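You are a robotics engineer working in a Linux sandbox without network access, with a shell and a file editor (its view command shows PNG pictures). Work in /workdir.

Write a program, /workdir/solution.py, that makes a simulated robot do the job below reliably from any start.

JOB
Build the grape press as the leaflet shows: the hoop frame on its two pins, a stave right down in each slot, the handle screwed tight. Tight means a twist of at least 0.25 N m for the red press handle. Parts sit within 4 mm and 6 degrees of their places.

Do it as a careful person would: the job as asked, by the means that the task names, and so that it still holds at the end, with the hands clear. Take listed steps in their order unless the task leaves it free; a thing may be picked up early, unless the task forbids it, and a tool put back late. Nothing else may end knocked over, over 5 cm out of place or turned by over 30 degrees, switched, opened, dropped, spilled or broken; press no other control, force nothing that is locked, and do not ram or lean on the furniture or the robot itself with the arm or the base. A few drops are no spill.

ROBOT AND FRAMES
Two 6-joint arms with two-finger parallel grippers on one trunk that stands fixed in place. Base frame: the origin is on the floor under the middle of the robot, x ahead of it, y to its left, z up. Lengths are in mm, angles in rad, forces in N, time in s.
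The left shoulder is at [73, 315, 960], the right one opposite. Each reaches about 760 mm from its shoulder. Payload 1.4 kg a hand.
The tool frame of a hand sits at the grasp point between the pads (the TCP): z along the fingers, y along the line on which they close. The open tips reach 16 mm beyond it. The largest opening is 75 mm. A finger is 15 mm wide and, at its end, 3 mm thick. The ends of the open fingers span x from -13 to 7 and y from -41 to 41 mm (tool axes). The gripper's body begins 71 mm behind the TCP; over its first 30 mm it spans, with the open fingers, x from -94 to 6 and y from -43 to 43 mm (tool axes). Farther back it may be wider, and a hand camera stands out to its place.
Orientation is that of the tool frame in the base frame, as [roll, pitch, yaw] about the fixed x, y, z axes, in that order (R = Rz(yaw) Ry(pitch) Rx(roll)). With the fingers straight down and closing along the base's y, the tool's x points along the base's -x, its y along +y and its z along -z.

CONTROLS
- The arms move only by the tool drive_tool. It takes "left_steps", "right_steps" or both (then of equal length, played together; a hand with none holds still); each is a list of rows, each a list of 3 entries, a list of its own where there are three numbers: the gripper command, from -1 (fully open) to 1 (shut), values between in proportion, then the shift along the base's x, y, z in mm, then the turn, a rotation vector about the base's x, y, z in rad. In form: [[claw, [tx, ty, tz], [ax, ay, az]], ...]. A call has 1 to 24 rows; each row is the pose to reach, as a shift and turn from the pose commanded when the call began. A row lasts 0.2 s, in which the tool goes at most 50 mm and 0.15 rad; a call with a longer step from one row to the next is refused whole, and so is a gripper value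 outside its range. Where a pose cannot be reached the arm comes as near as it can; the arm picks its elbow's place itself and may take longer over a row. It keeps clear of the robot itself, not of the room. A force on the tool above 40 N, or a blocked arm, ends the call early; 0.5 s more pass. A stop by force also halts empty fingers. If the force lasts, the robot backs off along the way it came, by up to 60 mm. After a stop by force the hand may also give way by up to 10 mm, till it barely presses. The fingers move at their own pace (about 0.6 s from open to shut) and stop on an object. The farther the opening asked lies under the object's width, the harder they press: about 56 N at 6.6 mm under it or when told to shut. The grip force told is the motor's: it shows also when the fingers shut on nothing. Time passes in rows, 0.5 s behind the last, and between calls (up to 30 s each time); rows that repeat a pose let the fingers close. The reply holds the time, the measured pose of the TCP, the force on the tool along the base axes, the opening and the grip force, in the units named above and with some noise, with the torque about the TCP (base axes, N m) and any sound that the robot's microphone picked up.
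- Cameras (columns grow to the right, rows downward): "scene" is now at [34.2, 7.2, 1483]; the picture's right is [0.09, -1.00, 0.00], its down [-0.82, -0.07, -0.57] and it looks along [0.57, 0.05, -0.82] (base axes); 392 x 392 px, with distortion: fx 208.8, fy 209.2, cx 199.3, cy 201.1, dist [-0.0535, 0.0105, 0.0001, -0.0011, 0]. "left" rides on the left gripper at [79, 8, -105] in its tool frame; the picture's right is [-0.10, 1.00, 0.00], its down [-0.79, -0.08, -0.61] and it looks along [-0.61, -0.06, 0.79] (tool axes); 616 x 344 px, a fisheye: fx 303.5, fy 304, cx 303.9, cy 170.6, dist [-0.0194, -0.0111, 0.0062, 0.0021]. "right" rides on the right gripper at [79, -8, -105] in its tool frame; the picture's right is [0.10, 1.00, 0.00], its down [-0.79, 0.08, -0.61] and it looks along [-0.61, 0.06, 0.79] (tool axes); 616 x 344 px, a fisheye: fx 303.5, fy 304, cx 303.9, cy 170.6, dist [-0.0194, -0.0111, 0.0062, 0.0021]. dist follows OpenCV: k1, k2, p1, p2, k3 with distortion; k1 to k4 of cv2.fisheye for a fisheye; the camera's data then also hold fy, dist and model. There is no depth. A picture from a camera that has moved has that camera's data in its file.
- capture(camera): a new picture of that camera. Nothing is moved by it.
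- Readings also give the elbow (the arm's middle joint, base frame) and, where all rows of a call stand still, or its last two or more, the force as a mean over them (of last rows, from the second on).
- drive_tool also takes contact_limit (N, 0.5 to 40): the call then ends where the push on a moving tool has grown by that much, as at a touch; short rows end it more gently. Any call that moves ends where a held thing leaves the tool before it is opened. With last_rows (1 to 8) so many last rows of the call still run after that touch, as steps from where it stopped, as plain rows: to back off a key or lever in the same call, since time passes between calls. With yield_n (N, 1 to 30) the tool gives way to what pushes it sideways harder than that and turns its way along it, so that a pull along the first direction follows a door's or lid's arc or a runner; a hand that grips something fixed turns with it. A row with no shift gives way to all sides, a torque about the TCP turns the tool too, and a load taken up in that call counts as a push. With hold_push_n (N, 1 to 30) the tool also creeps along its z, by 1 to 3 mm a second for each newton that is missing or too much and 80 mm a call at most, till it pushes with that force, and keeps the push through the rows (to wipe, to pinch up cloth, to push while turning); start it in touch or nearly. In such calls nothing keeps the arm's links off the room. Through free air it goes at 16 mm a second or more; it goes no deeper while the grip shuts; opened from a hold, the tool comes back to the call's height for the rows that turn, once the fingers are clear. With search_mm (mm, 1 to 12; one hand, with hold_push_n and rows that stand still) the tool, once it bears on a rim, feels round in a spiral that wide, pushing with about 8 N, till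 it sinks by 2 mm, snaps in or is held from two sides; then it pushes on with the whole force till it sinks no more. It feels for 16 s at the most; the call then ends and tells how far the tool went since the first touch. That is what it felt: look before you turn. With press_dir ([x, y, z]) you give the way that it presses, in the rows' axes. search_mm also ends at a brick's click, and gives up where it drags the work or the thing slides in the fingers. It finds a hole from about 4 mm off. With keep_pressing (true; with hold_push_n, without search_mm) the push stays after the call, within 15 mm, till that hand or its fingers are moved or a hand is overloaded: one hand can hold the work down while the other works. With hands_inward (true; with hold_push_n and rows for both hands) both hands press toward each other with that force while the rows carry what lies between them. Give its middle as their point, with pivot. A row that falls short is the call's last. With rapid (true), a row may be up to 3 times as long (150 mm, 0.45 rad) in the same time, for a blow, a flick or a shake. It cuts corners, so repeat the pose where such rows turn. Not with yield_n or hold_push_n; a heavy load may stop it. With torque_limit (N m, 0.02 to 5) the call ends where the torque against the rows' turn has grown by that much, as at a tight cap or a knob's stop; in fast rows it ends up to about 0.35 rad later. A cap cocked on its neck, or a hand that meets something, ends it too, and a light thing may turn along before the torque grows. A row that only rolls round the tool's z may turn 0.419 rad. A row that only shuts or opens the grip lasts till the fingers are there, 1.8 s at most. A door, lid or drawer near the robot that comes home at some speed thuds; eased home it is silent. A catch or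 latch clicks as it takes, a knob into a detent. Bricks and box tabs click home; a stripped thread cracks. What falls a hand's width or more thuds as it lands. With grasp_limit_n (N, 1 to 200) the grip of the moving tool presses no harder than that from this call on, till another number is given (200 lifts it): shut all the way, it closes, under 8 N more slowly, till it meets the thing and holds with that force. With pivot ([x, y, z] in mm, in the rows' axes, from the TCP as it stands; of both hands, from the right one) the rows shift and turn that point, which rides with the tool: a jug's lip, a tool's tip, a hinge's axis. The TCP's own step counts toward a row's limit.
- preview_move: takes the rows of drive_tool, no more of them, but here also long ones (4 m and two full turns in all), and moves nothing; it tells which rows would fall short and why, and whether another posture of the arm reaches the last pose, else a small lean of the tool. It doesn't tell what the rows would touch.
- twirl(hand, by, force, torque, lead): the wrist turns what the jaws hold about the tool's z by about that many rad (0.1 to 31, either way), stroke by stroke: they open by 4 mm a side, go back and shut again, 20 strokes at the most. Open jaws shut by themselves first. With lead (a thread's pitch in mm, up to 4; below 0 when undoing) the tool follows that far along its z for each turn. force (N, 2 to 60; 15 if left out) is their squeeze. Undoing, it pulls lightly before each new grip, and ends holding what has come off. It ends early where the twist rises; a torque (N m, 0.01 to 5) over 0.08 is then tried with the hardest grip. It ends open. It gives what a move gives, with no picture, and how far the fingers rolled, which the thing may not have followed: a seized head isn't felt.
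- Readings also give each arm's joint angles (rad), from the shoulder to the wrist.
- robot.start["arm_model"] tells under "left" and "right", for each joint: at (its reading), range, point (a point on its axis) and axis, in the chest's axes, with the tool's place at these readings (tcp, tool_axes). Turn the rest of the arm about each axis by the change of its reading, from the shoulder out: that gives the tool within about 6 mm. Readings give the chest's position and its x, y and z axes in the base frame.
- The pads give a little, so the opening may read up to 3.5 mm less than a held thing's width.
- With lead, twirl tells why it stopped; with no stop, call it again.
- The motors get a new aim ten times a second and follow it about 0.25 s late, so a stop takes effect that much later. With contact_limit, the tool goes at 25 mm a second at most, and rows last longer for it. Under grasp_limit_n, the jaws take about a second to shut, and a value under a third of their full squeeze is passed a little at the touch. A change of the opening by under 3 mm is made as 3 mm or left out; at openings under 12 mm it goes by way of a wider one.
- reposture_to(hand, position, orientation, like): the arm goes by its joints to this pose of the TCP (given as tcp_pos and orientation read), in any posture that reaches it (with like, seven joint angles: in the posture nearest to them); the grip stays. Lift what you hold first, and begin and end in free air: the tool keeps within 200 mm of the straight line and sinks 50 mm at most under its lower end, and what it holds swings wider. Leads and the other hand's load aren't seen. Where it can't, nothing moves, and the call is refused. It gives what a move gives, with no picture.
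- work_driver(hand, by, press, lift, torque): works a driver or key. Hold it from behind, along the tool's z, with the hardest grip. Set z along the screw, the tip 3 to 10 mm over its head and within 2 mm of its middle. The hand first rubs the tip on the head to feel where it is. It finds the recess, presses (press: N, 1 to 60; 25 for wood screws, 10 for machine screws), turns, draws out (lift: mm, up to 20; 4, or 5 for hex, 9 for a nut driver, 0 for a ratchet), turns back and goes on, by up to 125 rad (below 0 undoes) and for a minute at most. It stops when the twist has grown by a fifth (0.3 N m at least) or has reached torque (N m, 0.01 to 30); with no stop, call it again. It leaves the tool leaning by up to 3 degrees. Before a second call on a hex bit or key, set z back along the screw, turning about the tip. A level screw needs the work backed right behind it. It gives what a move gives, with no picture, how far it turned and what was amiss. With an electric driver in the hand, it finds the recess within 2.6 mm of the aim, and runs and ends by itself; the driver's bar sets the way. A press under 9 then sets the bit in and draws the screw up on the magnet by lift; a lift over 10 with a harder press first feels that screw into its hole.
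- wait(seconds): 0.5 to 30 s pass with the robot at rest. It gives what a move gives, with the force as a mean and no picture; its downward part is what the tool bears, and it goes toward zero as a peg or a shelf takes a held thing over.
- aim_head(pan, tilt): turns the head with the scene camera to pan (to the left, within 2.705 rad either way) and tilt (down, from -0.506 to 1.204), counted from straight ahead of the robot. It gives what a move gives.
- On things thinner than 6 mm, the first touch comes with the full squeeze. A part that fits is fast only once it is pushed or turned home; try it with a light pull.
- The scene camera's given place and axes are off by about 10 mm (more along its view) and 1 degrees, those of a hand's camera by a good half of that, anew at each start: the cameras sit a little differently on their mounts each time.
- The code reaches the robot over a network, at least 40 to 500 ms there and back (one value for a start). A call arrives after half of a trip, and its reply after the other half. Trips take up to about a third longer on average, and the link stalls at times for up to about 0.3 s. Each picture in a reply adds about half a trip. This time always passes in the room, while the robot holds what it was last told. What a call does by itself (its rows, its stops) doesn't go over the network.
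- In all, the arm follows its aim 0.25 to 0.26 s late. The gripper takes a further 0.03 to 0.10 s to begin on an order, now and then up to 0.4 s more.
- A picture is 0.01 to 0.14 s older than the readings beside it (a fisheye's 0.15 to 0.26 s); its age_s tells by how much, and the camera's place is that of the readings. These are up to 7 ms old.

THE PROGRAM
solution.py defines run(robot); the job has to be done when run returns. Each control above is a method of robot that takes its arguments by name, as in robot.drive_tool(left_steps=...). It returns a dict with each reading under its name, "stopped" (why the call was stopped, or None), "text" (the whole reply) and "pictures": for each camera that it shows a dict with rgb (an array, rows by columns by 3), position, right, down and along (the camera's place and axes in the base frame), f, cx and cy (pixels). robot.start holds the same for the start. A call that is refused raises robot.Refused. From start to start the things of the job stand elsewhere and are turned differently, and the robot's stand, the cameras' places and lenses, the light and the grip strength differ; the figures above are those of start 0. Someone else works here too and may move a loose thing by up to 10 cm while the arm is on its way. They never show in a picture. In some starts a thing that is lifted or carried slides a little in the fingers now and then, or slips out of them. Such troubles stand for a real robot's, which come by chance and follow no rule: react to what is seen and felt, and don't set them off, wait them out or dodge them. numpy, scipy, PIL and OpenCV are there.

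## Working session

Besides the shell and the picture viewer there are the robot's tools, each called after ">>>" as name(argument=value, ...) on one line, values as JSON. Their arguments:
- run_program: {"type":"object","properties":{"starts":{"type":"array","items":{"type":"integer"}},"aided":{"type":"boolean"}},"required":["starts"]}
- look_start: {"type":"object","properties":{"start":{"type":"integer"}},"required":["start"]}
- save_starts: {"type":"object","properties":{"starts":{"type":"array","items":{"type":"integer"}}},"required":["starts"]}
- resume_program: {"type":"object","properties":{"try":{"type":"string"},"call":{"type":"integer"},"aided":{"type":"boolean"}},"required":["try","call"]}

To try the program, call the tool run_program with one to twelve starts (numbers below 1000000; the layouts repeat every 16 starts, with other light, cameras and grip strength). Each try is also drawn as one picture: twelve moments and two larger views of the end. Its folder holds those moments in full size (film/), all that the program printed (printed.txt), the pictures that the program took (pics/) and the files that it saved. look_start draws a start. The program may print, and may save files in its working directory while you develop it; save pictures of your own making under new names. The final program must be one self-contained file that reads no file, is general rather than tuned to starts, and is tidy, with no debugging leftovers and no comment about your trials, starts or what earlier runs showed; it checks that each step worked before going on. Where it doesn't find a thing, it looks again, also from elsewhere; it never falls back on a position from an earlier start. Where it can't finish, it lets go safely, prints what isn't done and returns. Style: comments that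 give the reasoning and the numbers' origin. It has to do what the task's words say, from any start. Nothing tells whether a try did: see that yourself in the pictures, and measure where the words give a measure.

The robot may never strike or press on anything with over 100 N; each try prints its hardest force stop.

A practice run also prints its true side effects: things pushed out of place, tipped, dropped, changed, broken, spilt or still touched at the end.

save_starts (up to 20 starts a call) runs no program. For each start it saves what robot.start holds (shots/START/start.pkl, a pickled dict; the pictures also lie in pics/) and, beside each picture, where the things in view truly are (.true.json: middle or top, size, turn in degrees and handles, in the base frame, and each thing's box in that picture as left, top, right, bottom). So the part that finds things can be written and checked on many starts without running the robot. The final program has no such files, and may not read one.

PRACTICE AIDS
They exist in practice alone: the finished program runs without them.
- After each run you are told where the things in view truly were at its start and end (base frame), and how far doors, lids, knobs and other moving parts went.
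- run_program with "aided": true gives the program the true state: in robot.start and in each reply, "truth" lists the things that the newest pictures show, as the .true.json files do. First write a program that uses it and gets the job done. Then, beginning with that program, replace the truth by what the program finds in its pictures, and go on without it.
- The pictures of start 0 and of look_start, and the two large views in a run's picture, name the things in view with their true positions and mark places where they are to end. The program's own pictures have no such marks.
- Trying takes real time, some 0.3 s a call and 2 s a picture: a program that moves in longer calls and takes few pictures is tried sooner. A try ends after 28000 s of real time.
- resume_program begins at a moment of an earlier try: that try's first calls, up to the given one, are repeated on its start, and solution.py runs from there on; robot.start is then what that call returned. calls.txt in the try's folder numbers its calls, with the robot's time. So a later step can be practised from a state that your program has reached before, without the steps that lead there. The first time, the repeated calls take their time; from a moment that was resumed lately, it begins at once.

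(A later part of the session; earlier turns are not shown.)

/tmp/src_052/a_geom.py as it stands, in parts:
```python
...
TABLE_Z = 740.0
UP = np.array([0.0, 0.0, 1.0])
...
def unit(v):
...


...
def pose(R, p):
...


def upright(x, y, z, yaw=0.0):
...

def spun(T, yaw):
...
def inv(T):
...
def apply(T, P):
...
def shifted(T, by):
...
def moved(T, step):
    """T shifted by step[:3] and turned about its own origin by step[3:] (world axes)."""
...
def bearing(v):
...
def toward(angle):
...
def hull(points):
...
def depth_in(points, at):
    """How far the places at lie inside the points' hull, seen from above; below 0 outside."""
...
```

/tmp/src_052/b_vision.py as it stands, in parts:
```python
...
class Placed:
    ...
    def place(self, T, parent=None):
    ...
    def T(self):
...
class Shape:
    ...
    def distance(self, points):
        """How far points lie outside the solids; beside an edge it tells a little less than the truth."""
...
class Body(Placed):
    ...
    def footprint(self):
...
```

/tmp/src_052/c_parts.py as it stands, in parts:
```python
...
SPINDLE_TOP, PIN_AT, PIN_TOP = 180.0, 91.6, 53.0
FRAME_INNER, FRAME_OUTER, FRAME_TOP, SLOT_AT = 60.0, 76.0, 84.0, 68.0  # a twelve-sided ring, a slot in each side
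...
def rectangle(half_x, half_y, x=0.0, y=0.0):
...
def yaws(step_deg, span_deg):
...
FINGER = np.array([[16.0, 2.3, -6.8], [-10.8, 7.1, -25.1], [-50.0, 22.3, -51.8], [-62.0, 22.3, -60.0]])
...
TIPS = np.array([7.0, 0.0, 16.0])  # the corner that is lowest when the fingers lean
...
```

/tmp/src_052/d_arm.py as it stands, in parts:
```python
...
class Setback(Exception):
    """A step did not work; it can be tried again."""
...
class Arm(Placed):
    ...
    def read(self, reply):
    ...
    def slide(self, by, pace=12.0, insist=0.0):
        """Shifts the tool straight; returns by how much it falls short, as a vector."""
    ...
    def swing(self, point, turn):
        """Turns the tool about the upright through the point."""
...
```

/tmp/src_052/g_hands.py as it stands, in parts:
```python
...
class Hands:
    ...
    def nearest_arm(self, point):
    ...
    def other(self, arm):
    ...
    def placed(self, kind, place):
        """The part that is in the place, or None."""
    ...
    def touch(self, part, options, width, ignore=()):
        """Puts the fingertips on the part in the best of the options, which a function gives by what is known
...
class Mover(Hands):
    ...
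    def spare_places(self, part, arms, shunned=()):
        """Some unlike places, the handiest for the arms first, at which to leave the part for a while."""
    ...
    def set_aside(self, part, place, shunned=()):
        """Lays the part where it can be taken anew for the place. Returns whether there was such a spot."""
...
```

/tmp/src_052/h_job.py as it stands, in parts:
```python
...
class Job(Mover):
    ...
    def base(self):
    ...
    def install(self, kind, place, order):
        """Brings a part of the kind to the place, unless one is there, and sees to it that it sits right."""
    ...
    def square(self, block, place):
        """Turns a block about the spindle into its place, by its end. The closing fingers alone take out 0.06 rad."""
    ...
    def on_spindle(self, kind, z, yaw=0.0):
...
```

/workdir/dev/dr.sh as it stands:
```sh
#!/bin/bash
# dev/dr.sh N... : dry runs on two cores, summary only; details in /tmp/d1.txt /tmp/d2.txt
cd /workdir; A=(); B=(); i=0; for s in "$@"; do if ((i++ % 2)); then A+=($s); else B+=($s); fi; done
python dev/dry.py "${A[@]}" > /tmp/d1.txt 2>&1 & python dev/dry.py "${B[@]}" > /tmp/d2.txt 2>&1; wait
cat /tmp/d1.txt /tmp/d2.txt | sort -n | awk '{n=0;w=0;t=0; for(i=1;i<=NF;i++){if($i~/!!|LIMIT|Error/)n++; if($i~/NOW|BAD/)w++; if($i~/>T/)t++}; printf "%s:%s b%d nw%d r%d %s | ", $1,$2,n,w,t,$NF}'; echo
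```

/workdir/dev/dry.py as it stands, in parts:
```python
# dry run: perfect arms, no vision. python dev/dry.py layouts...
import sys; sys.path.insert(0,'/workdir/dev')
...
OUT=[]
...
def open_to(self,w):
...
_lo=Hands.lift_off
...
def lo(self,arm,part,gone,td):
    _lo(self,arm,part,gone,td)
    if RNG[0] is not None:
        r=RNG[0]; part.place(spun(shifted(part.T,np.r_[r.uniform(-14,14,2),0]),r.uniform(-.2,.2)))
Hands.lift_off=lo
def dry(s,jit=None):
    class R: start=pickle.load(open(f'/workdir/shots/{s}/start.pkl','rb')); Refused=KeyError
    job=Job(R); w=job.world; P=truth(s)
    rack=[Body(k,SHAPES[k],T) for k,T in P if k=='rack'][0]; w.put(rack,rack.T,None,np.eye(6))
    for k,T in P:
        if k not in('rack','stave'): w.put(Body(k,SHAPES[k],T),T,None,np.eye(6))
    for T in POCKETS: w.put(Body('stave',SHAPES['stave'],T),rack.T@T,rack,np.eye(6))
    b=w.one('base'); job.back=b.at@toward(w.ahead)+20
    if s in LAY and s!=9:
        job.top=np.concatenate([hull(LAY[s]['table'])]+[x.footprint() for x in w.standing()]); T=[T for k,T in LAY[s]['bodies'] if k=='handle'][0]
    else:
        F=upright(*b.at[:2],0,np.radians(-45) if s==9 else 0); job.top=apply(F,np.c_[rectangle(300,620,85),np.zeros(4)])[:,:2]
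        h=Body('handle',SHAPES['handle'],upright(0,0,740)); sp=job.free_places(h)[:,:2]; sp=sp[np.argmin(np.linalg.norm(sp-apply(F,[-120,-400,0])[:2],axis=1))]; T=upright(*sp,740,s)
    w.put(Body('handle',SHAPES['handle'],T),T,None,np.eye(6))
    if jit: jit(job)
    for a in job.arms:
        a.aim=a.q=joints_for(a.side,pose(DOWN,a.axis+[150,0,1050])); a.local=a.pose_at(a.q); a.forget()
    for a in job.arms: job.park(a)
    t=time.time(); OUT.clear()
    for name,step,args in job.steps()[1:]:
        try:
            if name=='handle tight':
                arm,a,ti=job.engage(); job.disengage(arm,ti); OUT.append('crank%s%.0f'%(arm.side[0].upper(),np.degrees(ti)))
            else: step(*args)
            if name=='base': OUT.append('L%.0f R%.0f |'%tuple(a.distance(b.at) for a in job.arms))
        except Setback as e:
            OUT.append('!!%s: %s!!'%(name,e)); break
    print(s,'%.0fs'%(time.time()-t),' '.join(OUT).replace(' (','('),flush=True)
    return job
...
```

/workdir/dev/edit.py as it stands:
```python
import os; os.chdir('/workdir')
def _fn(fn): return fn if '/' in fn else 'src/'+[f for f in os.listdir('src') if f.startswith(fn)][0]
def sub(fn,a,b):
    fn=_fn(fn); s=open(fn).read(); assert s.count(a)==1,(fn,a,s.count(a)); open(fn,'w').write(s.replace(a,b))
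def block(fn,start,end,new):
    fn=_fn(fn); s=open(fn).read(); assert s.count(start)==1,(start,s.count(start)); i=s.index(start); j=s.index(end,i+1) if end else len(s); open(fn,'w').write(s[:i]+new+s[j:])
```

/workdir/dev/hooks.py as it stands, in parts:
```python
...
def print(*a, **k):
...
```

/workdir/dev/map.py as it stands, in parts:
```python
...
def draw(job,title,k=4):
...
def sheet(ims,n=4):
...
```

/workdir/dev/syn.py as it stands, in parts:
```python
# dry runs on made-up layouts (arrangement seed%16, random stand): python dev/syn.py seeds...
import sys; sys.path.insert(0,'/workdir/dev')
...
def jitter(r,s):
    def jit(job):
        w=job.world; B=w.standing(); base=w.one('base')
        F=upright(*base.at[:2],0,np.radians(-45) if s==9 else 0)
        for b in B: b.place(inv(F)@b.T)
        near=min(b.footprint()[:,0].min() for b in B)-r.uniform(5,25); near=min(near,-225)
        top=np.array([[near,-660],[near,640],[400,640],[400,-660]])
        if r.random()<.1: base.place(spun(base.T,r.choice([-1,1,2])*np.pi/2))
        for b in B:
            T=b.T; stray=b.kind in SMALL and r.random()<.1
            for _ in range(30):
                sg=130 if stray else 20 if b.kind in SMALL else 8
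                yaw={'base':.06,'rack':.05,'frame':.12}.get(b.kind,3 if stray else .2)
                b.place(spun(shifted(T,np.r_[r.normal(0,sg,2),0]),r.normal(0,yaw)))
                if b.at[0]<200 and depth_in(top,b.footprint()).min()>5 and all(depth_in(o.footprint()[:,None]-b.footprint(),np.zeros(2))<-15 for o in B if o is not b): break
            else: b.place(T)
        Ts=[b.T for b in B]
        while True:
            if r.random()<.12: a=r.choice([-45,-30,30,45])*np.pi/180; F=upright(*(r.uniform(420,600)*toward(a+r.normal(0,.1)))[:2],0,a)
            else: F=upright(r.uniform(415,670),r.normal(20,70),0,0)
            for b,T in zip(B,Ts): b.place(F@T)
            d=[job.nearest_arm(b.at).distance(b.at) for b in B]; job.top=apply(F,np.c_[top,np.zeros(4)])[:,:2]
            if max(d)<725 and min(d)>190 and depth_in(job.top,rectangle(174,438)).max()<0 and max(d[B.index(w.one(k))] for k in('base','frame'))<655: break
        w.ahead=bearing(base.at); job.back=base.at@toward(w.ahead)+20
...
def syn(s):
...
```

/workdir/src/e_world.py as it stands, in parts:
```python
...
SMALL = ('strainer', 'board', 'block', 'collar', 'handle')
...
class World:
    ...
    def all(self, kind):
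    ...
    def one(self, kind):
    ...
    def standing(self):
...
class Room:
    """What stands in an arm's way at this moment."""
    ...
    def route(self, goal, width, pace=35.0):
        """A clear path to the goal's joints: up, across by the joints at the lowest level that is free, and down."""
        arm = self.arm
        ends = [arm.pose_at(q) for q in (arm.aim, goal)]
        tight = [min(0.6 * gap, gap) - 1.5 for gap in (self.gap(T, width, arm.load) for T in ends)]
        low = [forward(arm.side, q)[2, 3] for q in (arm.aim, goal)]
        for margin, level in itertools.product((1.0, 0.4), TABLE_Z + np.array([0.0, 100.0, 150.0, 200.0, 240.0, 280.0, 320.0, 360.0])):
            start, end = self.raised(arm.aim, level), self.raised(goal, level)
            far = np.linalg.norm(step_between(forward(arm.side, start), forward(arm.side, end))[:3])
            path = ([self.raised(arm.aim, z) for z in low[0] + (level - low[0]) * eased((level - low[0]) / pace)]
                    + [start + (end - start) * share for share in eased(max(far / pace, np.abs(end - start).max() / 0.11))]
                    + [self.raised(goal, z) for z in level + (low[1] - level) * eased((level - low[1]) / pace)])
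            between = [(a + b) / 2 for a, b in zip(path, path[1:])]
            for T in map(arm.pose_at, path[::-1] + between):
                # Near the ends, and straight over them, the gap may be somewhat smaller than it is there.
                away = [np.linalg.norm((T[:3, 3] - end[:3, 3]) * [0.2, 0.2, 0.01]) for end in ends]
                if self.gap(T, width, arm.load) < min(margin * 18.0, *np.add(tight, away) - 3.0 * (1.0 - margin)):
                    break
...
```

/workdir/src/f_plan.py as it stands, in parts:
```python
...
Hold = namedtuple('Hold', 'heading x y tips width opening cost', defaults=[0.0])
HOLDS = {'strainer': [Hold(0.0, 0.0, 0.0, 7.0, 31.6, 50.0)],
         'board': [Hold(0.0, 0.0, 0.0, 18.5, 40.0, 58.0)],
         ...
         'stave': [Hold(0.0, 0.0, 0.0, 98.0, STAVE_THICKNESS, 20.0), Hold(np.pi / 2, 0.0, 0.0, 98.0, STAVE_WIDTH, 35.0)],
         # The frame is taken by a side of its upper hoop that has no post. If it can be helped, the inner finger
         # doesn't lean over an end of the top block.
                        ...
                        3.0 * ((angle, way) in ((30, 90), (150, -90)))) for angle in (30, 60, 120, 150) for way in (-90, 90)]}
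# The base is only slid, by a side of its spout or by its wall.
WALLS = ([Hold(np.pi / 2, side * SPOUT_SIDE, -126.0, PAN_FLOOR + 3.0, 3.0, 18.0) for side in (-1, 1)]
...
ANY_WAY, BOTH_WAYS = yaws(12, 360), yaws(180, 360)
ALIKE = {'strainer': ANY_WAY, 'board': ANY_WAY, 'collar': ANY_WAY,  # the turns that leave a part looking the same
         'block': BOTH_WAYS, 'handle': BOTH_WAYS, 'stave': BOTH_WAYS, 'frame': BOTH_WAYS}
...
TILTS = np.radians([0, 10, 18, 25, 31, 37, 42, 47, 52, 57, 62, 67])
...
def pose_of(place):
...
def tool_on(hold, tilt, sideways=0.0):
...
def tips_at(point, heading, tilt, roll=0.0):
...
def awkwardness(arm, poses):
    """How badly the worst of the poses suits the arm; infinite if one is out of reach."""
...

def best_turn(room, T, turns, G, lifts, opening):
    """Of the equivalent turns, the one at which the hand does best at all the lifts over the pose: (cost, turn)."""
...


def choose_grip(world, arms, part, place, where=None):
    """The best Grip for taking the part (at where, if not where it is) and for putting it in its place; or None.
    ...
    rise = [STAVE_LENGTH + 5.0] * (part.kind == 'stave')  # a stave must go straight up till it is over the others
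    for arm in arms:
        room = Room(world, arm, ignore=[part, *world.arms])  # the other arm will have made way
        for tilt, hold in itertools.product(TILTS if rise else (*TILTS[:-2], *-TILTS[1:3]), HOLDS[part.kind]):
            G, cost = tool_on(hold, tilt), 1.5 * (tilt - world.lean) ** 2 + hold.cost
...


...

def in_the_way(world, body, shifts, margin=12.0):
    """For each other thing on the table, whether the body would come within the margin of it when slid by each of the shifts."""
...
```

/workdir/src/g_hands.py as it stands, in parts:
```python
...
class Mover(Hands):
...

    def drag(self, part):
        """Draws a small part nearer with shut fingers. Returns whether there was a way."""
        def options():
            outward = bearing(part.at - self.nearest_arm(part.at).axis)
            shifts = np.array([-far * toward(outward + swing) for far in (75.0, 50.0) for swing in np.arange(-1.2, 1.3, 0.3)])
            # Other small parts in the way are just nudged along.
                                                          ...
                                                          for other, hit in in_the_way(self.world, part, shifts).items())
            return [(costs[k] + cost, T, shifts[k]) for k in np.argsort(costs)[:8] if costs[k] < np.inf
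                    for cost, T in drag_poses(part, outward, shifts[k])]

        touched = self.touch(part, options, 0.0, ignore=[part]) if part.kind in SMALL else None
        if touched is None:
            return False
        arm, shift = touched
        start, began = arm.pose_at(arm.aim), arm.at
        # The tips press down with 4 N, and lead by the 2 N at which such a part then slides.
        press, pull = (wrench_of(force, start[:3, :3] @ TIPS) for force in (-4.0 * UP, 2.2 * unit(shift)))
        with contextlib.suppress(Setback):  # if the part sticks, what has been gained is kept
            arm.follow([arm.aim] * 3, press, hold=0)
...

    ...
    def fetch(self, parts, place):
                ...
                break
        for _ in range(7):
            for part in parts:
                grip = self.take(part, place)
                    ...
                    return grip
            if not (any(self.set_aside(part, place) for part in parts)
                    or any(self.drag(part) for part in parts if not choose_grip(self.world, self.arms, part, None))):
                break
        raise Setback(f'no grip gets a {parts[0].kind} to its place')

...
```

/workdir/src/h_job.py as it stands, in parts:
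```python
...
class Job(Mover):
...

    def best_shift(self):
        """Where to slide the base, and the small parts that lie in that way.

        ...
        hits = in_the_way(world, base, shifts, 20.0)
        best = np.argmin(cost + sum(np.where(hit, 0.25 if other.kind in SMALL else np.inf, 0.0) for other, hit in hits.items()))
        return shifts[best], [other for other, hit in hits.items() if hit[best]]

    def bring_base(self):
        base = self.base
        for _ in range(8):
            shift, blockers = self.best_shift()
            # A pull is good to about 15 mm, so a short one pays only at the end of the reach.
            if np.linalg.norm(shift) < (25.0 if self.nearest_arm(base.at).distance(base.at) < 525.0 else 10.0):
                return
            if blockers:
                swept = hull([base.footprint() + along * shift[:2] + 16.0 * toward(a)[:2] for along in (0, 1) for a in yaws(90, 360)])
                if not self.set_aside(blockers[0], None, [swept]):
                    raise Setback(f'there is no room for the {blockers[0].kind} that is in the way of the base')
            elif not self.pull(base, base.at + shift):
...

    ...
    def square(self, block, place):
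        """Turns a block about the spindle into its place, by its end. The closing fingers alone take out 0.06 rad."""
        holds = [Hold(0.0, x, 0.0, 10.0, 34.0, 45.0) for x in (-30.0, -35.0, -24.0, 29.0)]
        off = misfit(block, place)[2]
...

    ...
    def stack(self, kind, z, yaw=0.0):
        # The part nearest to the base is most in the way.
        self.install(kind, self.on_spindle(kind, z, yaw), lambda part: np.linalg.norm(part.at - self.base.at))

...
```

```bash
cd /workdir && python - <<'E'
exec(open('/workdir/dev/edit.py').read())
sub('e','''        """A clear path to the goal's joints: up, across by the joints at the lowest level that is free, and down."""''',
'''        """A clear path to the goal's joints: up, across by the joints at the lowest level that is free, and down.
        If there is none, the margin shrinks; rather than stay stuck, the soft arm may even brush something."""''')
sub('e',"itertools.product((1.0, 0.4), TABLE_Z","itertools.product((1.0, 0.4, -0.15), TABLE_Z")
block('f',"         # The frame is taken by a side","# The base is only slid",
"""         'frame': [frame_hold(angle, way) for angle in range(0, 180, 30) for way in (-90, 90)]}
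""")
sub('f',"""HOLDS = {'strainer'""",'''

def frame_hold(angle, way):
    """By the side of the upper hoop at this angle, the fingers heading that way along it (degrees). If it can be helped,
    that is a side without a post, and the inner finger doesn't lean over an end of the top block."""
    post = 3.4 * (angle % 90 == 0)
    cost = 3.0 if (angle, way) in ((30, 90), (150, -90)) else post
    return Hold(np.radians(angle + way), *((SLOT_AT + post / 2) * toward(np.radians(angle))[:2]), 63.0, 16.0 + post, 28.0 + post, cost)


HOLDS = {'strainer\'''')
sub('f',"itertools.product(TILTS if rise else (*TILTS[:-2], *-TILTS[1:3]), HOLDS[part.kind])","itertools.product(tilts, HOLDS[part.kind])")
sub('f',"""    for arm in arms:
        room = Room(world, arm, ignore=[part,""","""    tilts = (*(TILTS if part.kind in ('stave', 'frame') else TILTS[:-2]), *(() if rise else -TILTS[1:3]))
    for arm in arms:
        room = Room(world, arm, ignore=[part,""")
sub('f',"""def best_turn(""",'''def within_reach(arms, kind, T):
    """Whether one of the arms can hold a part of this kind at the pose."""
    return any(awkwardness(arm, [spun(T, turn) @ tool_on(hold, tilt)]) < np.inf
               for tilt, arm, turn, hold in itertools.product(TILTS[:-2], arms, ALIKE[kind], HOLDS[kind]))


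def best_turn(''')
sub('g',"for far in (75.0, 50.0) for swing in np.arange(-1.2, 1.3, 0.3)])","for far in (75.0, 50.0, 25.0) for swing in np.arange(-1.2, 1.3, 0.3)])")
sub('g','''    def drag(self, part):''','''    def clear_around(self, part):
        """Lays aside the nearest other part that may keep a hand from this one. Returns whether it did."""
        inward = unit((self.nearest_arm(part.at).axis - part.at)[:2])
        needed = hull([part.footprint() + along * inward + 50.0 * toward(a)[:2] for along in (0.0, 110.0) for a in yaws(45, 360)])
        others = [other for other in self.world.standing() if other is not part and other.kind in HOLDS
                  and depth_in(needed[:, None] - other.footprint(), np.zeros(2)) > 0.0]
        return any(self.set_aside(other, None, [needed]) for other in sorted(others, key=lambda other: np.linalg.norm(other.at - part.at)))

    def drag(self, part):''')
sub('g',"""            if not (any(self.set_aside(part, place) for part in parts)
                    or any(self.drag(part) for part in parts if not choose_grip(self.world, self.arms, part, None))):
                break
""","""            stuck = [part for part in parts if not choose_grip(self.world, self.arms, part, None)]
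            if not (any(self.set_aside(part, place) for part in parts) or any(map(self.drag, stuck)) or any(map(self.clear_around, parts))):
                break
""")
sub('g',"""If there is none, one of them is first laid elsewhere.\"\"\"""","""If there is none, they or their neighbours are first moved.\"\"\"""")
sub('g',"for _ in range(7):\n            for part in parts:","for _ in range(9):\n            for part in parts:")
sub('h',"""        best = np.argmin(cost + sum(np.where(hit, 0.25 if other.kind in SMALL else np.inf, 0.0) for other, hit in hits.items()))
        return""","""        cost += sum(np.where(hit, 0.25 if other.kind in SMALL else np.inf, 0.0) for other, hit in hits.items())
        order = [k for k in np.argsort(cost) if cost[k] < cost.min() + 3.0]
        best = next((k for k in order if self.blocks_go_on(shifts[k] + 12.0 * (k > 0) * toward(world.ahead))), order[0])
        return""")
sub('h','''    def best_shift(self):''','''    def blocks_go_on(self, shift):
        """Whether they do with the base shifted so. Fingers lean only along a block, so one that lies across the arm is the hardest."""
        return all(within_reach(self.arms, 'block', shifted(spun(self.base.T, yaw), shift + (SPINDLE_TOP + 16.0) * UP)) for yaw in (0.0, np.pi / 2))

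    def best_shift(self):''')
sub('h',"""            if np.linalg.norm(shift) < (25.0 if self.nearest_arm(base.at).distance(base.at) < 525.0 else 10.0):
""","""            easy = self.nearest_arm(base.at).distance(base.at) < 525.0 and self.blocks_go_on(0.0)
            if np.linalg.norm(shift) < (25.0 if easy else 10.0):
""")
sub('h',"""                if not self.set_aside(blockers[0], None, [swept]):
""","""                if not (any(self.set_aside(part, None, [swept]) for part in blockers) or any(map(self.drag, blockers))):
""")
sub('h',"        for _ in range(8):\n            shift, blockers","        for _ in range(10):\n            shift, blockers")
sub('dev/dry.py',"""    _lo(self,arm,part,gone,td)
""","""    T0=part.T; tip=apply(arm.T,TIPS)-gone; _lo(self,arm,part,gone,td)
    if part.kind=='block':
        x=apply(inv(T0),tip)[0]; e=apply(T0,[x,0,0]); L=abs(x)+864/max(abs(x),1); t=apply(T0,[x-np.sign(x)*L,0,0])
        for _ in range(20): e=e+gone*[1,1,0]/20; t=e+L*unit(t-e)
        part.place(upright(*(e+abs(x)*unit(t-e)),bearing(t-e)))
""")
sub('dev/syn.py',"depth_in(job.top,rectangle(174,438)).max()<0","depth_in(job.top,rectangle(215 if F[0,0]>.99 else 174,438)).max()<0")
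E
dev/sy.sh 2021 2189 2003 2050 2060 2061 2076 2140 2172 2087 2145 2183 2037; dev/dr.sh 1 17 33 49 65 81 97 113 129 145 161 177 193 209; grep -h '!!' /tmp/d?.txt /tmp/sy?.txt | cut -c1-700
```

```text
13
frame: no grip gets a frame to its place 2183
LIMIT
BAD
NOW
1:12s b0 nw0 r2 crankL40 | 1:13s b0 nw0 r3 crankL40 | 1:14s b0 nw0 r3 crankL40 | 1:14s b0 nw0 r3 crankL40 | 1:14s b0 nw0 r3 crankL40 | 1:14s b0 nw0 r3 crankL40 | 1:14s b0 nw0 r3 crankL40 | 1:17s b0 nw0 r3 crankL40 | 1:18s b0 nw0 r4 crankL40 | 1:18s b0 nw0 r4 crankL40 | 1:18s b0 nw0 r4 crankL40 | 1:71s b2 nw0 r7 place!! | 1:78s b2 nw0 r7 place!! | 1:79s b2 nw0 r8 place!! | 
1 71s [base L t9 roll89 lw0.41 [-48.  14.]] [base L t10 roll24 lw0.71 [-60.  12.]] L520 R648 | [strainer R t57 roll101 lw0.08 [-32. -38.]] [strainer R t42 roll0 lw0.21 [-14.  20.]] stR52/0.33(0.41) boR52/0.36(0.36) [block R t37 roll3 lw0.59 [-24. -71.]] [block R t25 roll4 lw0.42 [-50. -56.]] blR10/0.64>T(0.70) coR18/0.55>T(1.13) coR10/0.73>T(0.76) haR10/0.62>T(0.72) blR18/0.50>T(0.84) coR10/0.61>T(0.91) coR10/0.75>T(0.76) !!block 1: no grip gets a block to its place!!
1 78s [base L t9 roll89 lw0.41 [-48.  14.]] [base L t0 roll80 lw0.47 [-60.  24.]] L521 R657 | [strainer R t57 roll101 lw0.08 [-32. -38.]] [strainer R t42 roll0 lw0.22 [-14.  20.]] [strainer R t42 roll0 lw0.33 [-73. -19.]] [strainer R t25 roll0 lw0.48 [-50. -56.]] stR52/1.08(0.31) boR52/0.36(0.26) [block R t37 roll3 lw0.59 [-24. -71.]] [block R t25 roll4 lw0.40 [-66. -36.]] blR10/0.64>T(0.70) coR18/0.58>T(1.13) coR10/0.73>T(0.76) haR10/0.62>T(0.72) blR18/0.50>T(0.84) coR10/0.61>T(0.91) coR10/0.75>T(0.76) !!block 1: no grip gets a block to its place!!
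1 79s [base L t9 roll89 lw0.41 [-48.  14.]] [base L t10 roll19 lw0.72 [-60.  12.]] L512 R644 | [strainer R t57 roll101 lw0.08 [-32. -38.]] [strainer R t42 roll0 lw0.27 [-75.   7.]] stR42/0.25>T(0.98) stR52/0.83(0.45) boR52/0.36(0.41) [block R t37 roll3 lw0.59 [-24. -71.]] [block R t31 roll3 lw0.63 [-65. -38.]] blR10/0.64>T(0.70) haR10/0.60>T(0.86) blR18/0.50>T(0.79) haR10/0.71>T(0.70) haR10/0.61>T(0.79) haR10/0.66>T(0.70) haR10/0.61>T(0.79) !!block 1: no grip gets a block to its place!!
seed 2183 7 5s [base L t13 roll20 lw0.53 [-50.   6.]] [base L t10 roll23 lw0.74 [-72.  12.]] L510 R617 | [strainer R t42 roll0 lw0.10 [ -3. -25.]] [strainer R t42 roll0 lw0.16 [-40.  63.]] stR52/0.38(0.68) boR47/0.54(0.46) blL47/0.63(0.30) blR10/0.39>T(0.69) blL25/0.29(0.50) [block R t42 roll3 lw0.57 [-61. -44.]] blR37/0.42>T(0.80) blL47/1.05(0.30) !!frame: no grip gets a frame to its place!!
```

```bash
cd /workdir && python - <<'E'
exec(open('/workdir/dev/edit.py').read())
sub('h',"""        cost += sum(np.where(hit, 0.25 if other.kind in SMALL else np.inf, 0.0) for other, hit in hits.items())
        order = [k for k in np.argsort(cost) if cost[k] < cost.min() + 3.0]
        best = next((k for k in order if self.blocks_go_on(shifts[k] + 12.0 * (k > 0) * toward(world.ahead))), order[0])
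""","""        best = np.argmin(cost + sum(np.where(hit, 0.25 if other.kind in SMALL else np.inf, 0.0) for other, hit in hits.items()))
""")
block('h',"    def blocks_go_on(","    def best_shift(","")
sub('h',"""            easy = self.nearest_arm(base.at).distance(base.at) < 525.0 and self.blocks_go_on(0.0)
            if np.linalg.norm(shift) < (25.0 if easy else 10.0):
""","""            if np.linalg.norm(shift) < (25.0 if self.nearest_arm(base.at).distance(base.at) < 525.0 else 10.0):
""")
sub('g',"any(map(self.clear_around, parts))","any(map(self.clear_around, stuck))")
block('g',"            shifts = np.array([-far * toward(outward + swing)","            return [(costs[k] + cost",
"""            shifts = np.array([-far * toward(outward + swing) for far in (75.0, 50.0, 25.0) for swing in np.arange(-1.2, 1.3, 0.3)])
            costs = shifts @ toward(outward) / 60.0 + 2.0 * (np.linalg.norm(shifts, axis=1) < 30.0)  # the shortest is for tight spots
            for other, hit in in_the_way(self.world, part, shifts).items():
                costs[hit] += 1.5 if other.kind in SMALL else np.inf  # small parts are just nudged along
""")
sub('h',"""        if touched is None:
            return
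        arm = touched[0]
        arm.open_to(holds[0].width - 2.0)
        arm.swing(self.base.at, -rest)
        arm.open_to(holds[0].opening)
        for carried_along""","""        if touched is not None:
            arm = touched[0]
            arm.open_to(holds[0].width - 2.0)
            arm.swing(self.base.at, -rest)
            arm.open_to(holds[0].opening)
        elif (touched := self.touch(self.base, lambda: list(push_poses(pose_of(place), off)), 0.0)) is not None:
            arm, shift = touched
            arm.slide(shift, 3.0)
        else:
            return
        for carried_along""")
sub('h','''        """Turns a block about the spindle into its place, by its end. The closing fingers alone take out 0.06 rad."""''',
'''        """Turns a block about the spindle into its place, by its end. The closing fingers alone take out 0.06 rad.
        Where no grip reaches it, the fingertips push it round."""''')
sub('h',"""        # The part nearest to the base is most in the way.
        self.install(kind, self.on_spindle(kind, z, yaw), lambda""","""        place = self.on_spindle(kind, z, yaw)
        # Fingers lean only along a block, so one that lies across the arm may be out of reach. It goes on askew, to be turned after.
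        if kind == 'block' and not within_reach(self.arms, kind, shifted(pose_of(place), (place.entry + 8.0) * UP)):
            place = place._replace(turns=np.r_[BOTH_WAYS - 0.35, BOTH_WAYS + 0.35])
        # The part nearest to the base is most in the way.
        self.install(kind, place, lambda""")
sub('f',"""def in_the_way(""",'''def push_poses(T, off):
    """Ways for shut fingers to push on the side of a block that is turned by off from the pose T: cost, pose and shift."""
    side = np.sign(off)
    for turn, tilt in itertools.product(BOTH_WAYS, TILTS[5:9]):  # at these tilts the tips' back corner leads
        lead = (TIPS[0] - FINGER[0, 2]) * np.cos(tilt) + 17.0
        start = apply(spun(T, turn + off), [36.0, side * (lead + 8.0), 2.0])
        end = apply(spun(T, turn), [38.0, side * (lead - 0.9), 2.0])  # the block gives way by the play of its hole
        yield tilt, tips_at(start, bearing(T[:3, 0]) + turn - side * np.pi / 2, tilt), end - start


def in_the_way(''')
sub('dev/dry.py',"Hands.lift_off=lo","Hands.lift_off=lo\nG['misfit']=off._misfit")
E
dev/sy.sh 2021 2189 2003 2050 2060 2061 2076 2140 2172 2087 2145 2037; dev/dr.sh 1 17 33 49 65 81 97 113 129 145 161 177 193 209; grep -h '!!' /tmp/d?.txt /tmp/sy?.txt | cut -c1-700; grep -h -o -E 'bl[^ ]* \[base[^]]*\]' /tmp/d?.txt /tmp/sy?.txt
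```

```text
12
LIMIT
BAD
NOW
1:13s b0 nw0 r2 crankL40 | 1:14s b0 nw0 r3 crankL40 | 1:14s b0 nw0 r3 crankL40 | 1:14s b0 nw0 r3 crankL40 | 1:14s b0 nw0 r3 crankL40 | 1:14s b0 nw0 r3 crankL40 | 1:15s b0 nw0 r3 crankL40 | 1:18s b0 nw0 r3 crankL40 | 1:18s b0 nw0 r4 crankL40 | 1:18s b0 nw0 r4 crankL40 | 1:18s b0 nw0 r4 crankL40 | 1:19s b0 nw0 r4 crankL40 | 1:26s b2 nw0 r1 place!! | 1:26s b2 nw0 r1 place!! | 
1 26s [base L t9 roll89 lw0.41 [-48.  14.]] [base L t10 roll24 lw0.71 [-60.  12.]] L520 R648 | [strainer R t57 roll101 lw0.08 [-32. -38.]] [strainer R t42 roll-0 lw0.29 [-73. -18.]] stR42/0.40>T(0.98) stR52/0.83(0.41) boR52/0.36(0.36) [block R t37 roll3 lw0.59 [-24. -71.]] [block R t25 roll4 lw0.42 [-50. -56.]] !!block 1: no grip gets a block to its place!!
1 26s [base L t9 roll89 lw0.41 [-48.  14.]] [base L t10 roll19 lw0.72 [-60.  12.]] L512 R644 | [strainer R t57 roll101 lw0.08 [-32. -38.]] [strainer R t42 roll0 lw0.27 [-75.   7.]] stR42/0.25>T(0.98) stR52/0.83(0.45) boR52/0.36(0.41) [block R t37 roll3 lw0.59 [-24. -71.]] [block R t31 roll3 lw0.63 [-65. -38.]] !!block 1: no grip gets a block to its place!!
blL31/0.38(0.42) [base L t25 roll-60 lw0.49 [0. 0.]
blL37/0.90(0.47) [base L t31 roll-60 lw0.50 [0. 0.]
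blR18/0.50>T(0.90) [base R t20 roll-37 lw0.53 [-50.   0.]
blL25/0.93(0.35) [base L t18 roll-67 lw0.51 [0. 0.]
blL31/1.12(0.45) [base L t31 roll-70 lw0.52 [0. 0.]
blL18/1.02>T(1.15) [base L t0 roll39 lw0.62 [-36.   0.]
blL25/0.45>T(0.87) [base L t10 roll21 lw0.63 [-108.   12.]
blL37/1.21(0.42) [base L t25 roll-73 lw0.49 [0. 0.]
blL31/0.23(0.33) [base L t37 roll-69 lw0.51 [0. 0.]
blR18/0.84>T(1.15) [base L t0 roll34 lw0.56 [-60.   0.]
blR10/0.83>T(0.92) [base L t10 roll-8 lw0.67 [-36. -24.]
blR10/0.38>T(0.92) [base L t9 roll92 lw0.44 [-48.  13.]
```

```bash
cd /workdir && cat > /tmp/t4.py <<'E'
import sys,io,contextlib; sys.path.insert(0,'/workdir/dev')
from map import *
ims=[]
for s in (17,33,49,65,81,97,113,129,145,161,177,193,209):
    D.RNG[0]=np.random.default_rng(s)
    _st=Job.steps; Job.steps=lambda self:_st(self)[:5]
    with contextlib.redirect_stdout(io.StringIO()) as o: job=D.dry(1)
    Job.steps=_st
    if '!!' not in o.getvalue(): continue
    w=job.world; b=job.base; print(s,b.at,np.degrees(b.yaw)); im=draw(job,str(s),2)
    place=job.on_spindle('block',86.); print('reach',[within_reach(job.arms,'block',shifted(pose_of(place),(place.entry+z)*UP)) for z in (0,8,20)])
    for p in w.all('block'):
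        tk=[a for a in job.arms if choose_grip(w,[a],p,None)]; print(p.at,np.degrees(p.yaw),[a.side for a in tk])
        if tk:
            sp=job.spare_places(p,[job.arms[0],tk[0]])
            print(''.join('%d%d '%(bool(choose_grip(w,[job.arms[0]],p,place,where=pose_of(x))),bool(choose_grip(w,job.arms,p,x))) for x in sp))
    for x in sp:
        P=apply(x.local,[[-15,0,0],[15,0,0]]); cv2.polylines(im,[np.c_[(780-P[:,1])/2,(900-P[:,0])/2].round().astype(np.int32)],0,(0,150,0))
    ims.append(im)
    room=Room(w,job.arms[0],ignore=job.arms)
    print([(h.x,round(np.degrees(t))) for h in HOLDS['block'] for t in TILTS if best_turn(room,pose_of(place),BOTH_WAYS,tool_on(h,t),(place.slack,place.entry),48)[0]<9])
sheet(ims,2)
E
python /tmp/t4.py 2>&1 | cut -c1-220
```

```text
49 [549.3 125.2 740. ] -99.62410962123094
reach [True, True, True]
[ 581.1 -238.1  740. ] 53.95091008667959 ['right']
00 00 01 00 00 00 00 01 01 01 01 00 00 01 00 00 01 01 00 00 01 01 01 00 00 01 00 00 01 01 
[ 521. -101.  740.] -100.0 ['right']
01 01 00 01 00 00 01 01 01 00 01 01 01 01 01 01 01 00 00 01 01 01 00 01 00 00 01 01 01 01 
[456. -93. 740.] 81.0 ['left', 'right']
00 01 01 01 00 00 01 01 01 00 00 00 01 01 00 01 01 00 00 00 01 00 01 01 00 00 00 01 01 01 
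[]
161 [542.1 127.  740. ] -99.50103996871758
reach [True, True, True]
[ 577.2 -209.6  740. ] 34.65099650542016 ['right']
00 00 01 00 00 00 00 00 01 00 01 00 00 01 00 01 00 01 00 01 00 00 01 00 01 01 00 01 00 01 
[ 521. -101.  740.] -100.0 ['right']
01 01 00 01 00 00 01 01 01 00 00 01 01 00 01 01 01 00 01 00 01 00 00 00 00 01 01 00 01 01 
[456. -93. 740.] 81.0 ['left', 'right']
00 01 01 01 00 00 01 01 01 00 00 00 01 01 00 01 01 00 00 00 01 00 01 01 00 00 00 01 01 01 
[]
```

View /workdir/dev/m.png

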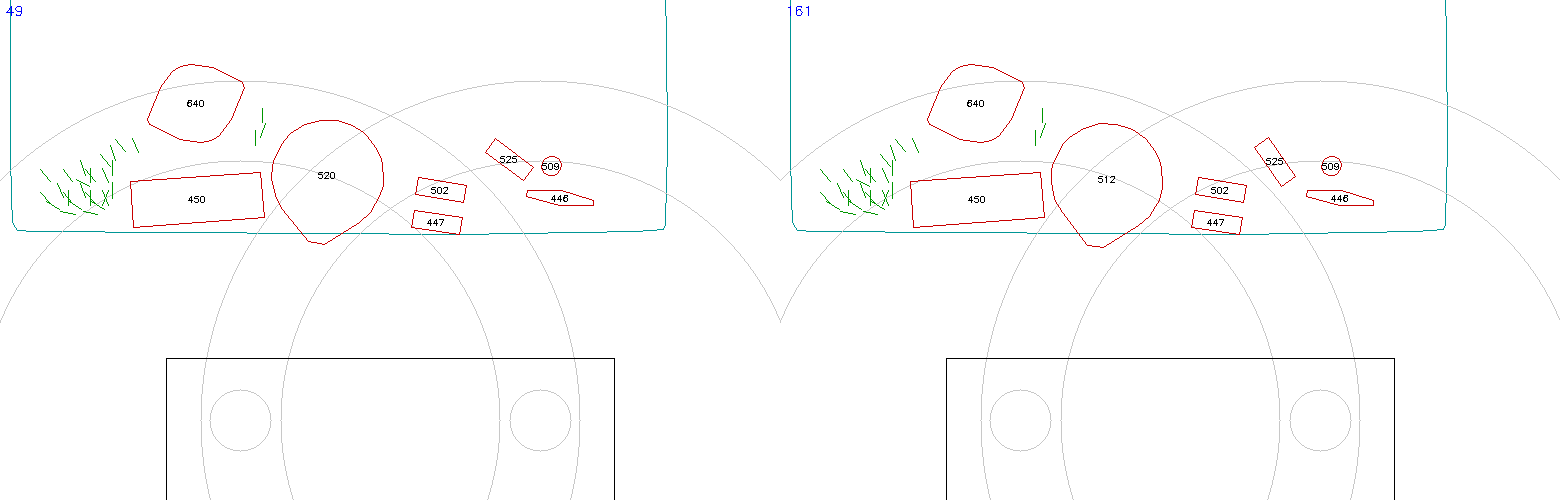

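```bash
cd /workdir && python - <<'E'
exec(open('/workdir/dev/edit.py').read())
block('h',"        place = self.on_spindle(kind, z, yaw)\n        # Fingers lean","        # The part nearest to the base is most","")
sub('h',"self.install(kind, place, lambda","self.install(kind, self.on_spindle(kind, z, yaw), lambda")
block('f',"def within_reach(","def best_turn(","")
block('g',"            if not (any(self.set_aside(part, place) for part in parts)","        raise Setback(f'no grip gets",
"""            if any(self.set_aside(part, place) for part in parts) or any(map(self.drag, stuck)) or any(map(self.clear_around, stuck)):
                continue
            if parts[0].kind != 'block' or len(place.turns) > 2:
                break
            # Fingers lean only along a block, so a place across the arm may be out of reach. It goes on askew, to be turned later.
            place = place._replace(turns=np.r_[BOTH_WAYS - 0.35, BOTH_WAYS + 0.35])
""")
sub('dev/dry.py',"""            if name=='base': OUT""","""            if name=='blocks in line' and os.environ.get('SQ'):
                for k in (1,2):
                    pl=job.on_spindle('block',86.+18*k,k*np.pi/2)._replace(entry=0.); bl=job.placed('block',pl); bl.place(spun(pose_of(pl),.1),b); OUT.append('SQ%d'%k); job.square(bl,pl); bl.place(pose_of(pl),b); OUT.append(';')
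            if name=='base': OUT""")
E
SQ=1 dev/dr.sh $(seq 0 15) 49 161; cat /tmp/d?.txt | sort -n | python -c "
import sys,re
for l in sys.stdin: print(l.split()[0],[k+(':none' if not t.strip() else ':grip' if '[0. 0.]' in t else ':push') for k,t in re.findall(r'SQ(\d)(.*?);',l)])"
```

```text
0:12s b0 nw0 r2 crankL40 | 1:15s b0 nw0 r3 crankL40 | 1:38s b0 nw0 r3 crankL40 | 1:41s b2 nw0 r4 crankL40 | 2:11s b0 nw0 r1 crankL40 | 3:12s b0 nw0 r1 crankL40 | 4:8s b0 nw0 r0 crankL40 | 5:12s b0 nw0 r2 crankR40 | 6:11s b0 nw0 r1 crankL40 | 7:9s b0 nw0 r0 crankL40 | 8:10s b0 nw0 r0 crankL40 | 9:9s b0 nw0 r0 crankR40 | 10:12s b0 nw0 r1 crankL40 | 11:21s b0 nw0 r1 crankR40 | 12:11s b0 nw0 r1 crankR40 | 13:10s b0 nw0 r0 crankL40 | 14:9s b0 nw0 r0 crankL40 | 15:10s b0 nw0 r1 crankL40 | 
0 ['1:grip', '2:grip', '1:grip', '2:grip']
1 ['1:grip', '2:grip', '1:grip', '2:grip']
1 ['1:grip', '2:grip', '1:grip', '2:grip']
1 ['1:grip', '2:grip', '1:grip', '2:grip']
2 ['1:grip', '2:grip', '1:grip', '2:grip']
3 ['1:grip', '2:grip', '1:grip', '2:grip']
4 ['1:grip', '2:grip', '1:grip', '2:grip']
5 ['1:grip', '2:grip', '1:grip', '2:grip']
6 ['1:grip', '2:grip', '1:grip', '2:grip']
7 ['1:grip', '2:grip', '1:grip', '2:grip']
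8 ['1:grip', '2:grip', '1:grip', '2:grip']
9 ['1:grip', '2:grip', '1:grip', '2:grip']
10 ['1:grip', '2:grip', '1:grip', '2:grip']
11 ['1:grip', '2:grip', '1:grip', '2:grip']
12 ['1:grip', '2:grip', '1:grip', '2:grip']
13 ['1:grip', '2:grip', '1:grip', '2:grip']
14 ['1:grip', '2:grip', '1:grip', '2:grip']
15 ['1:grip', '2:grip', '1:grip', '2:grip']
```

```bash
cd /workdir && python - <<'E'
exec(open('/workdir/dev/edit.py').read())
block('f',"def push_poses(","def in_the_way(","")
sub('h',"""        if touched is not None:
            arm = touched[0]
            arm.open_to(holds[0].width - 2.0)
            arm.swing(self.base.at, -rest)
            arm.open_to(holds[0].opening)
        elif (touched := self.touch(self.base, lambda: list(push_poses(pose_of(place), off)), 0.0)) is not None:
            arm, shift = touched
            arm.slide(shift, 3.0)
        else:
            return
""","""        if touched is None:
            return
        arm = touched[0]
        arm.open_to(holds[0].width - 2.0)
        arm.swing(self.base.at, -rest)
        arm.open_to(holds[0].opening)
""")
sub('h','''0.06 rad.
        Where no grip reaches it, the fingertips push it round."""''','''0.06 rad."""''')
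E
cat /tmp/d?.txt | sort -n | python -c "
import sys,re
for l in sys.stdin: print(l.split()[0],re.findall(r'L\d+ R\d+|fr[LR]\S*|\S* LIMIT\[.*?\]',l))"
```

```text
0 ['L489 R559', 'frL25/0.45>T(0.71)', 'frL42/0.49']
1 ['L522 R644', 'frL52/0.33>T(0.24)', 'frL67/0.18']
1 ['L512 R644', 'frL52/0.33>T(0.24)', 'frL67/0.18']
1 ['L520 R648', '0.]] LIMIT[-0.1  1.3  0.2  1.7 -0.7 -1.6]', ' LIMIT[-0.1  1.2  0.2  1.8 -0.7 -1.6]', 'frL52/0.33>T(0.24)', 'frL67/0.18']
2 ['L454 R502', 'frL62/0.15']
3 ['L493 R550', 'frL31/0.20>T(0.34)', 'frL42/0.07']
4 ['L396 R521', 'frL52/0.24']
5 ['L504 R475', 'frL52/0.37']
6 ['L485 R504', 'frL10/0.36>T(0.77)', 'frL42/0.84']
7 ['L434 R507', 'frL52/0.42']
8 ['L494 R568', 'frL62/0.28']
9 ['L802 R376', 'frR52/1.03']
10 ['L482 R503', 'frL18/0.38>T(0.91)', 'frL42/0.98']
11 ['L571 R495', 'frL52/0.44>T(0.65)', 'frL52/0.67']
12 ['L480 R430', 'frL10/0.16(0.14)']
13 ['L459 R516', 'frL62/0.20']
14 ['L466 R510', 'frL52/0.64']
15 ['L431 R535', 'frL18/0.39>T(0.53)', 'frL62/0.15']
```

```bash
cd /workdir && wc -l src/*.py && grep -n "tilts" src/*.py
```

```text
   181 src/a_geom.py
   450 src/b_vision.py
   197 src/c_parts.py
   218 src/d_arm.py
   373 src/e_world.py
   169 src/f_plan.py
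   489 src/g_hands.py
   353 src/h_job.py
  2430 total
src/f_plan.py:105:    tilts = (*(TILTS if part.kind in ('stave', 'frame') else TILTS[:-2]), *(() if rise else -TILTS[1:3]))
src/f_plan.py:108:        for tilt, hold in itertools.product(tilts, HOLDS[part.kind]):
src/g_hands.py:42:    def viewpoints(self, arm, target, distances, tilts=(-0.25, 0.0, 0.2, 0.4, 0.55)):
src/g_hands.py:45:        for far, swing, tilt in itertools.product(distances, (0.0, -0.4, 0.4, -0.8, 0.8, -1.4, 1.4), tilts):
```

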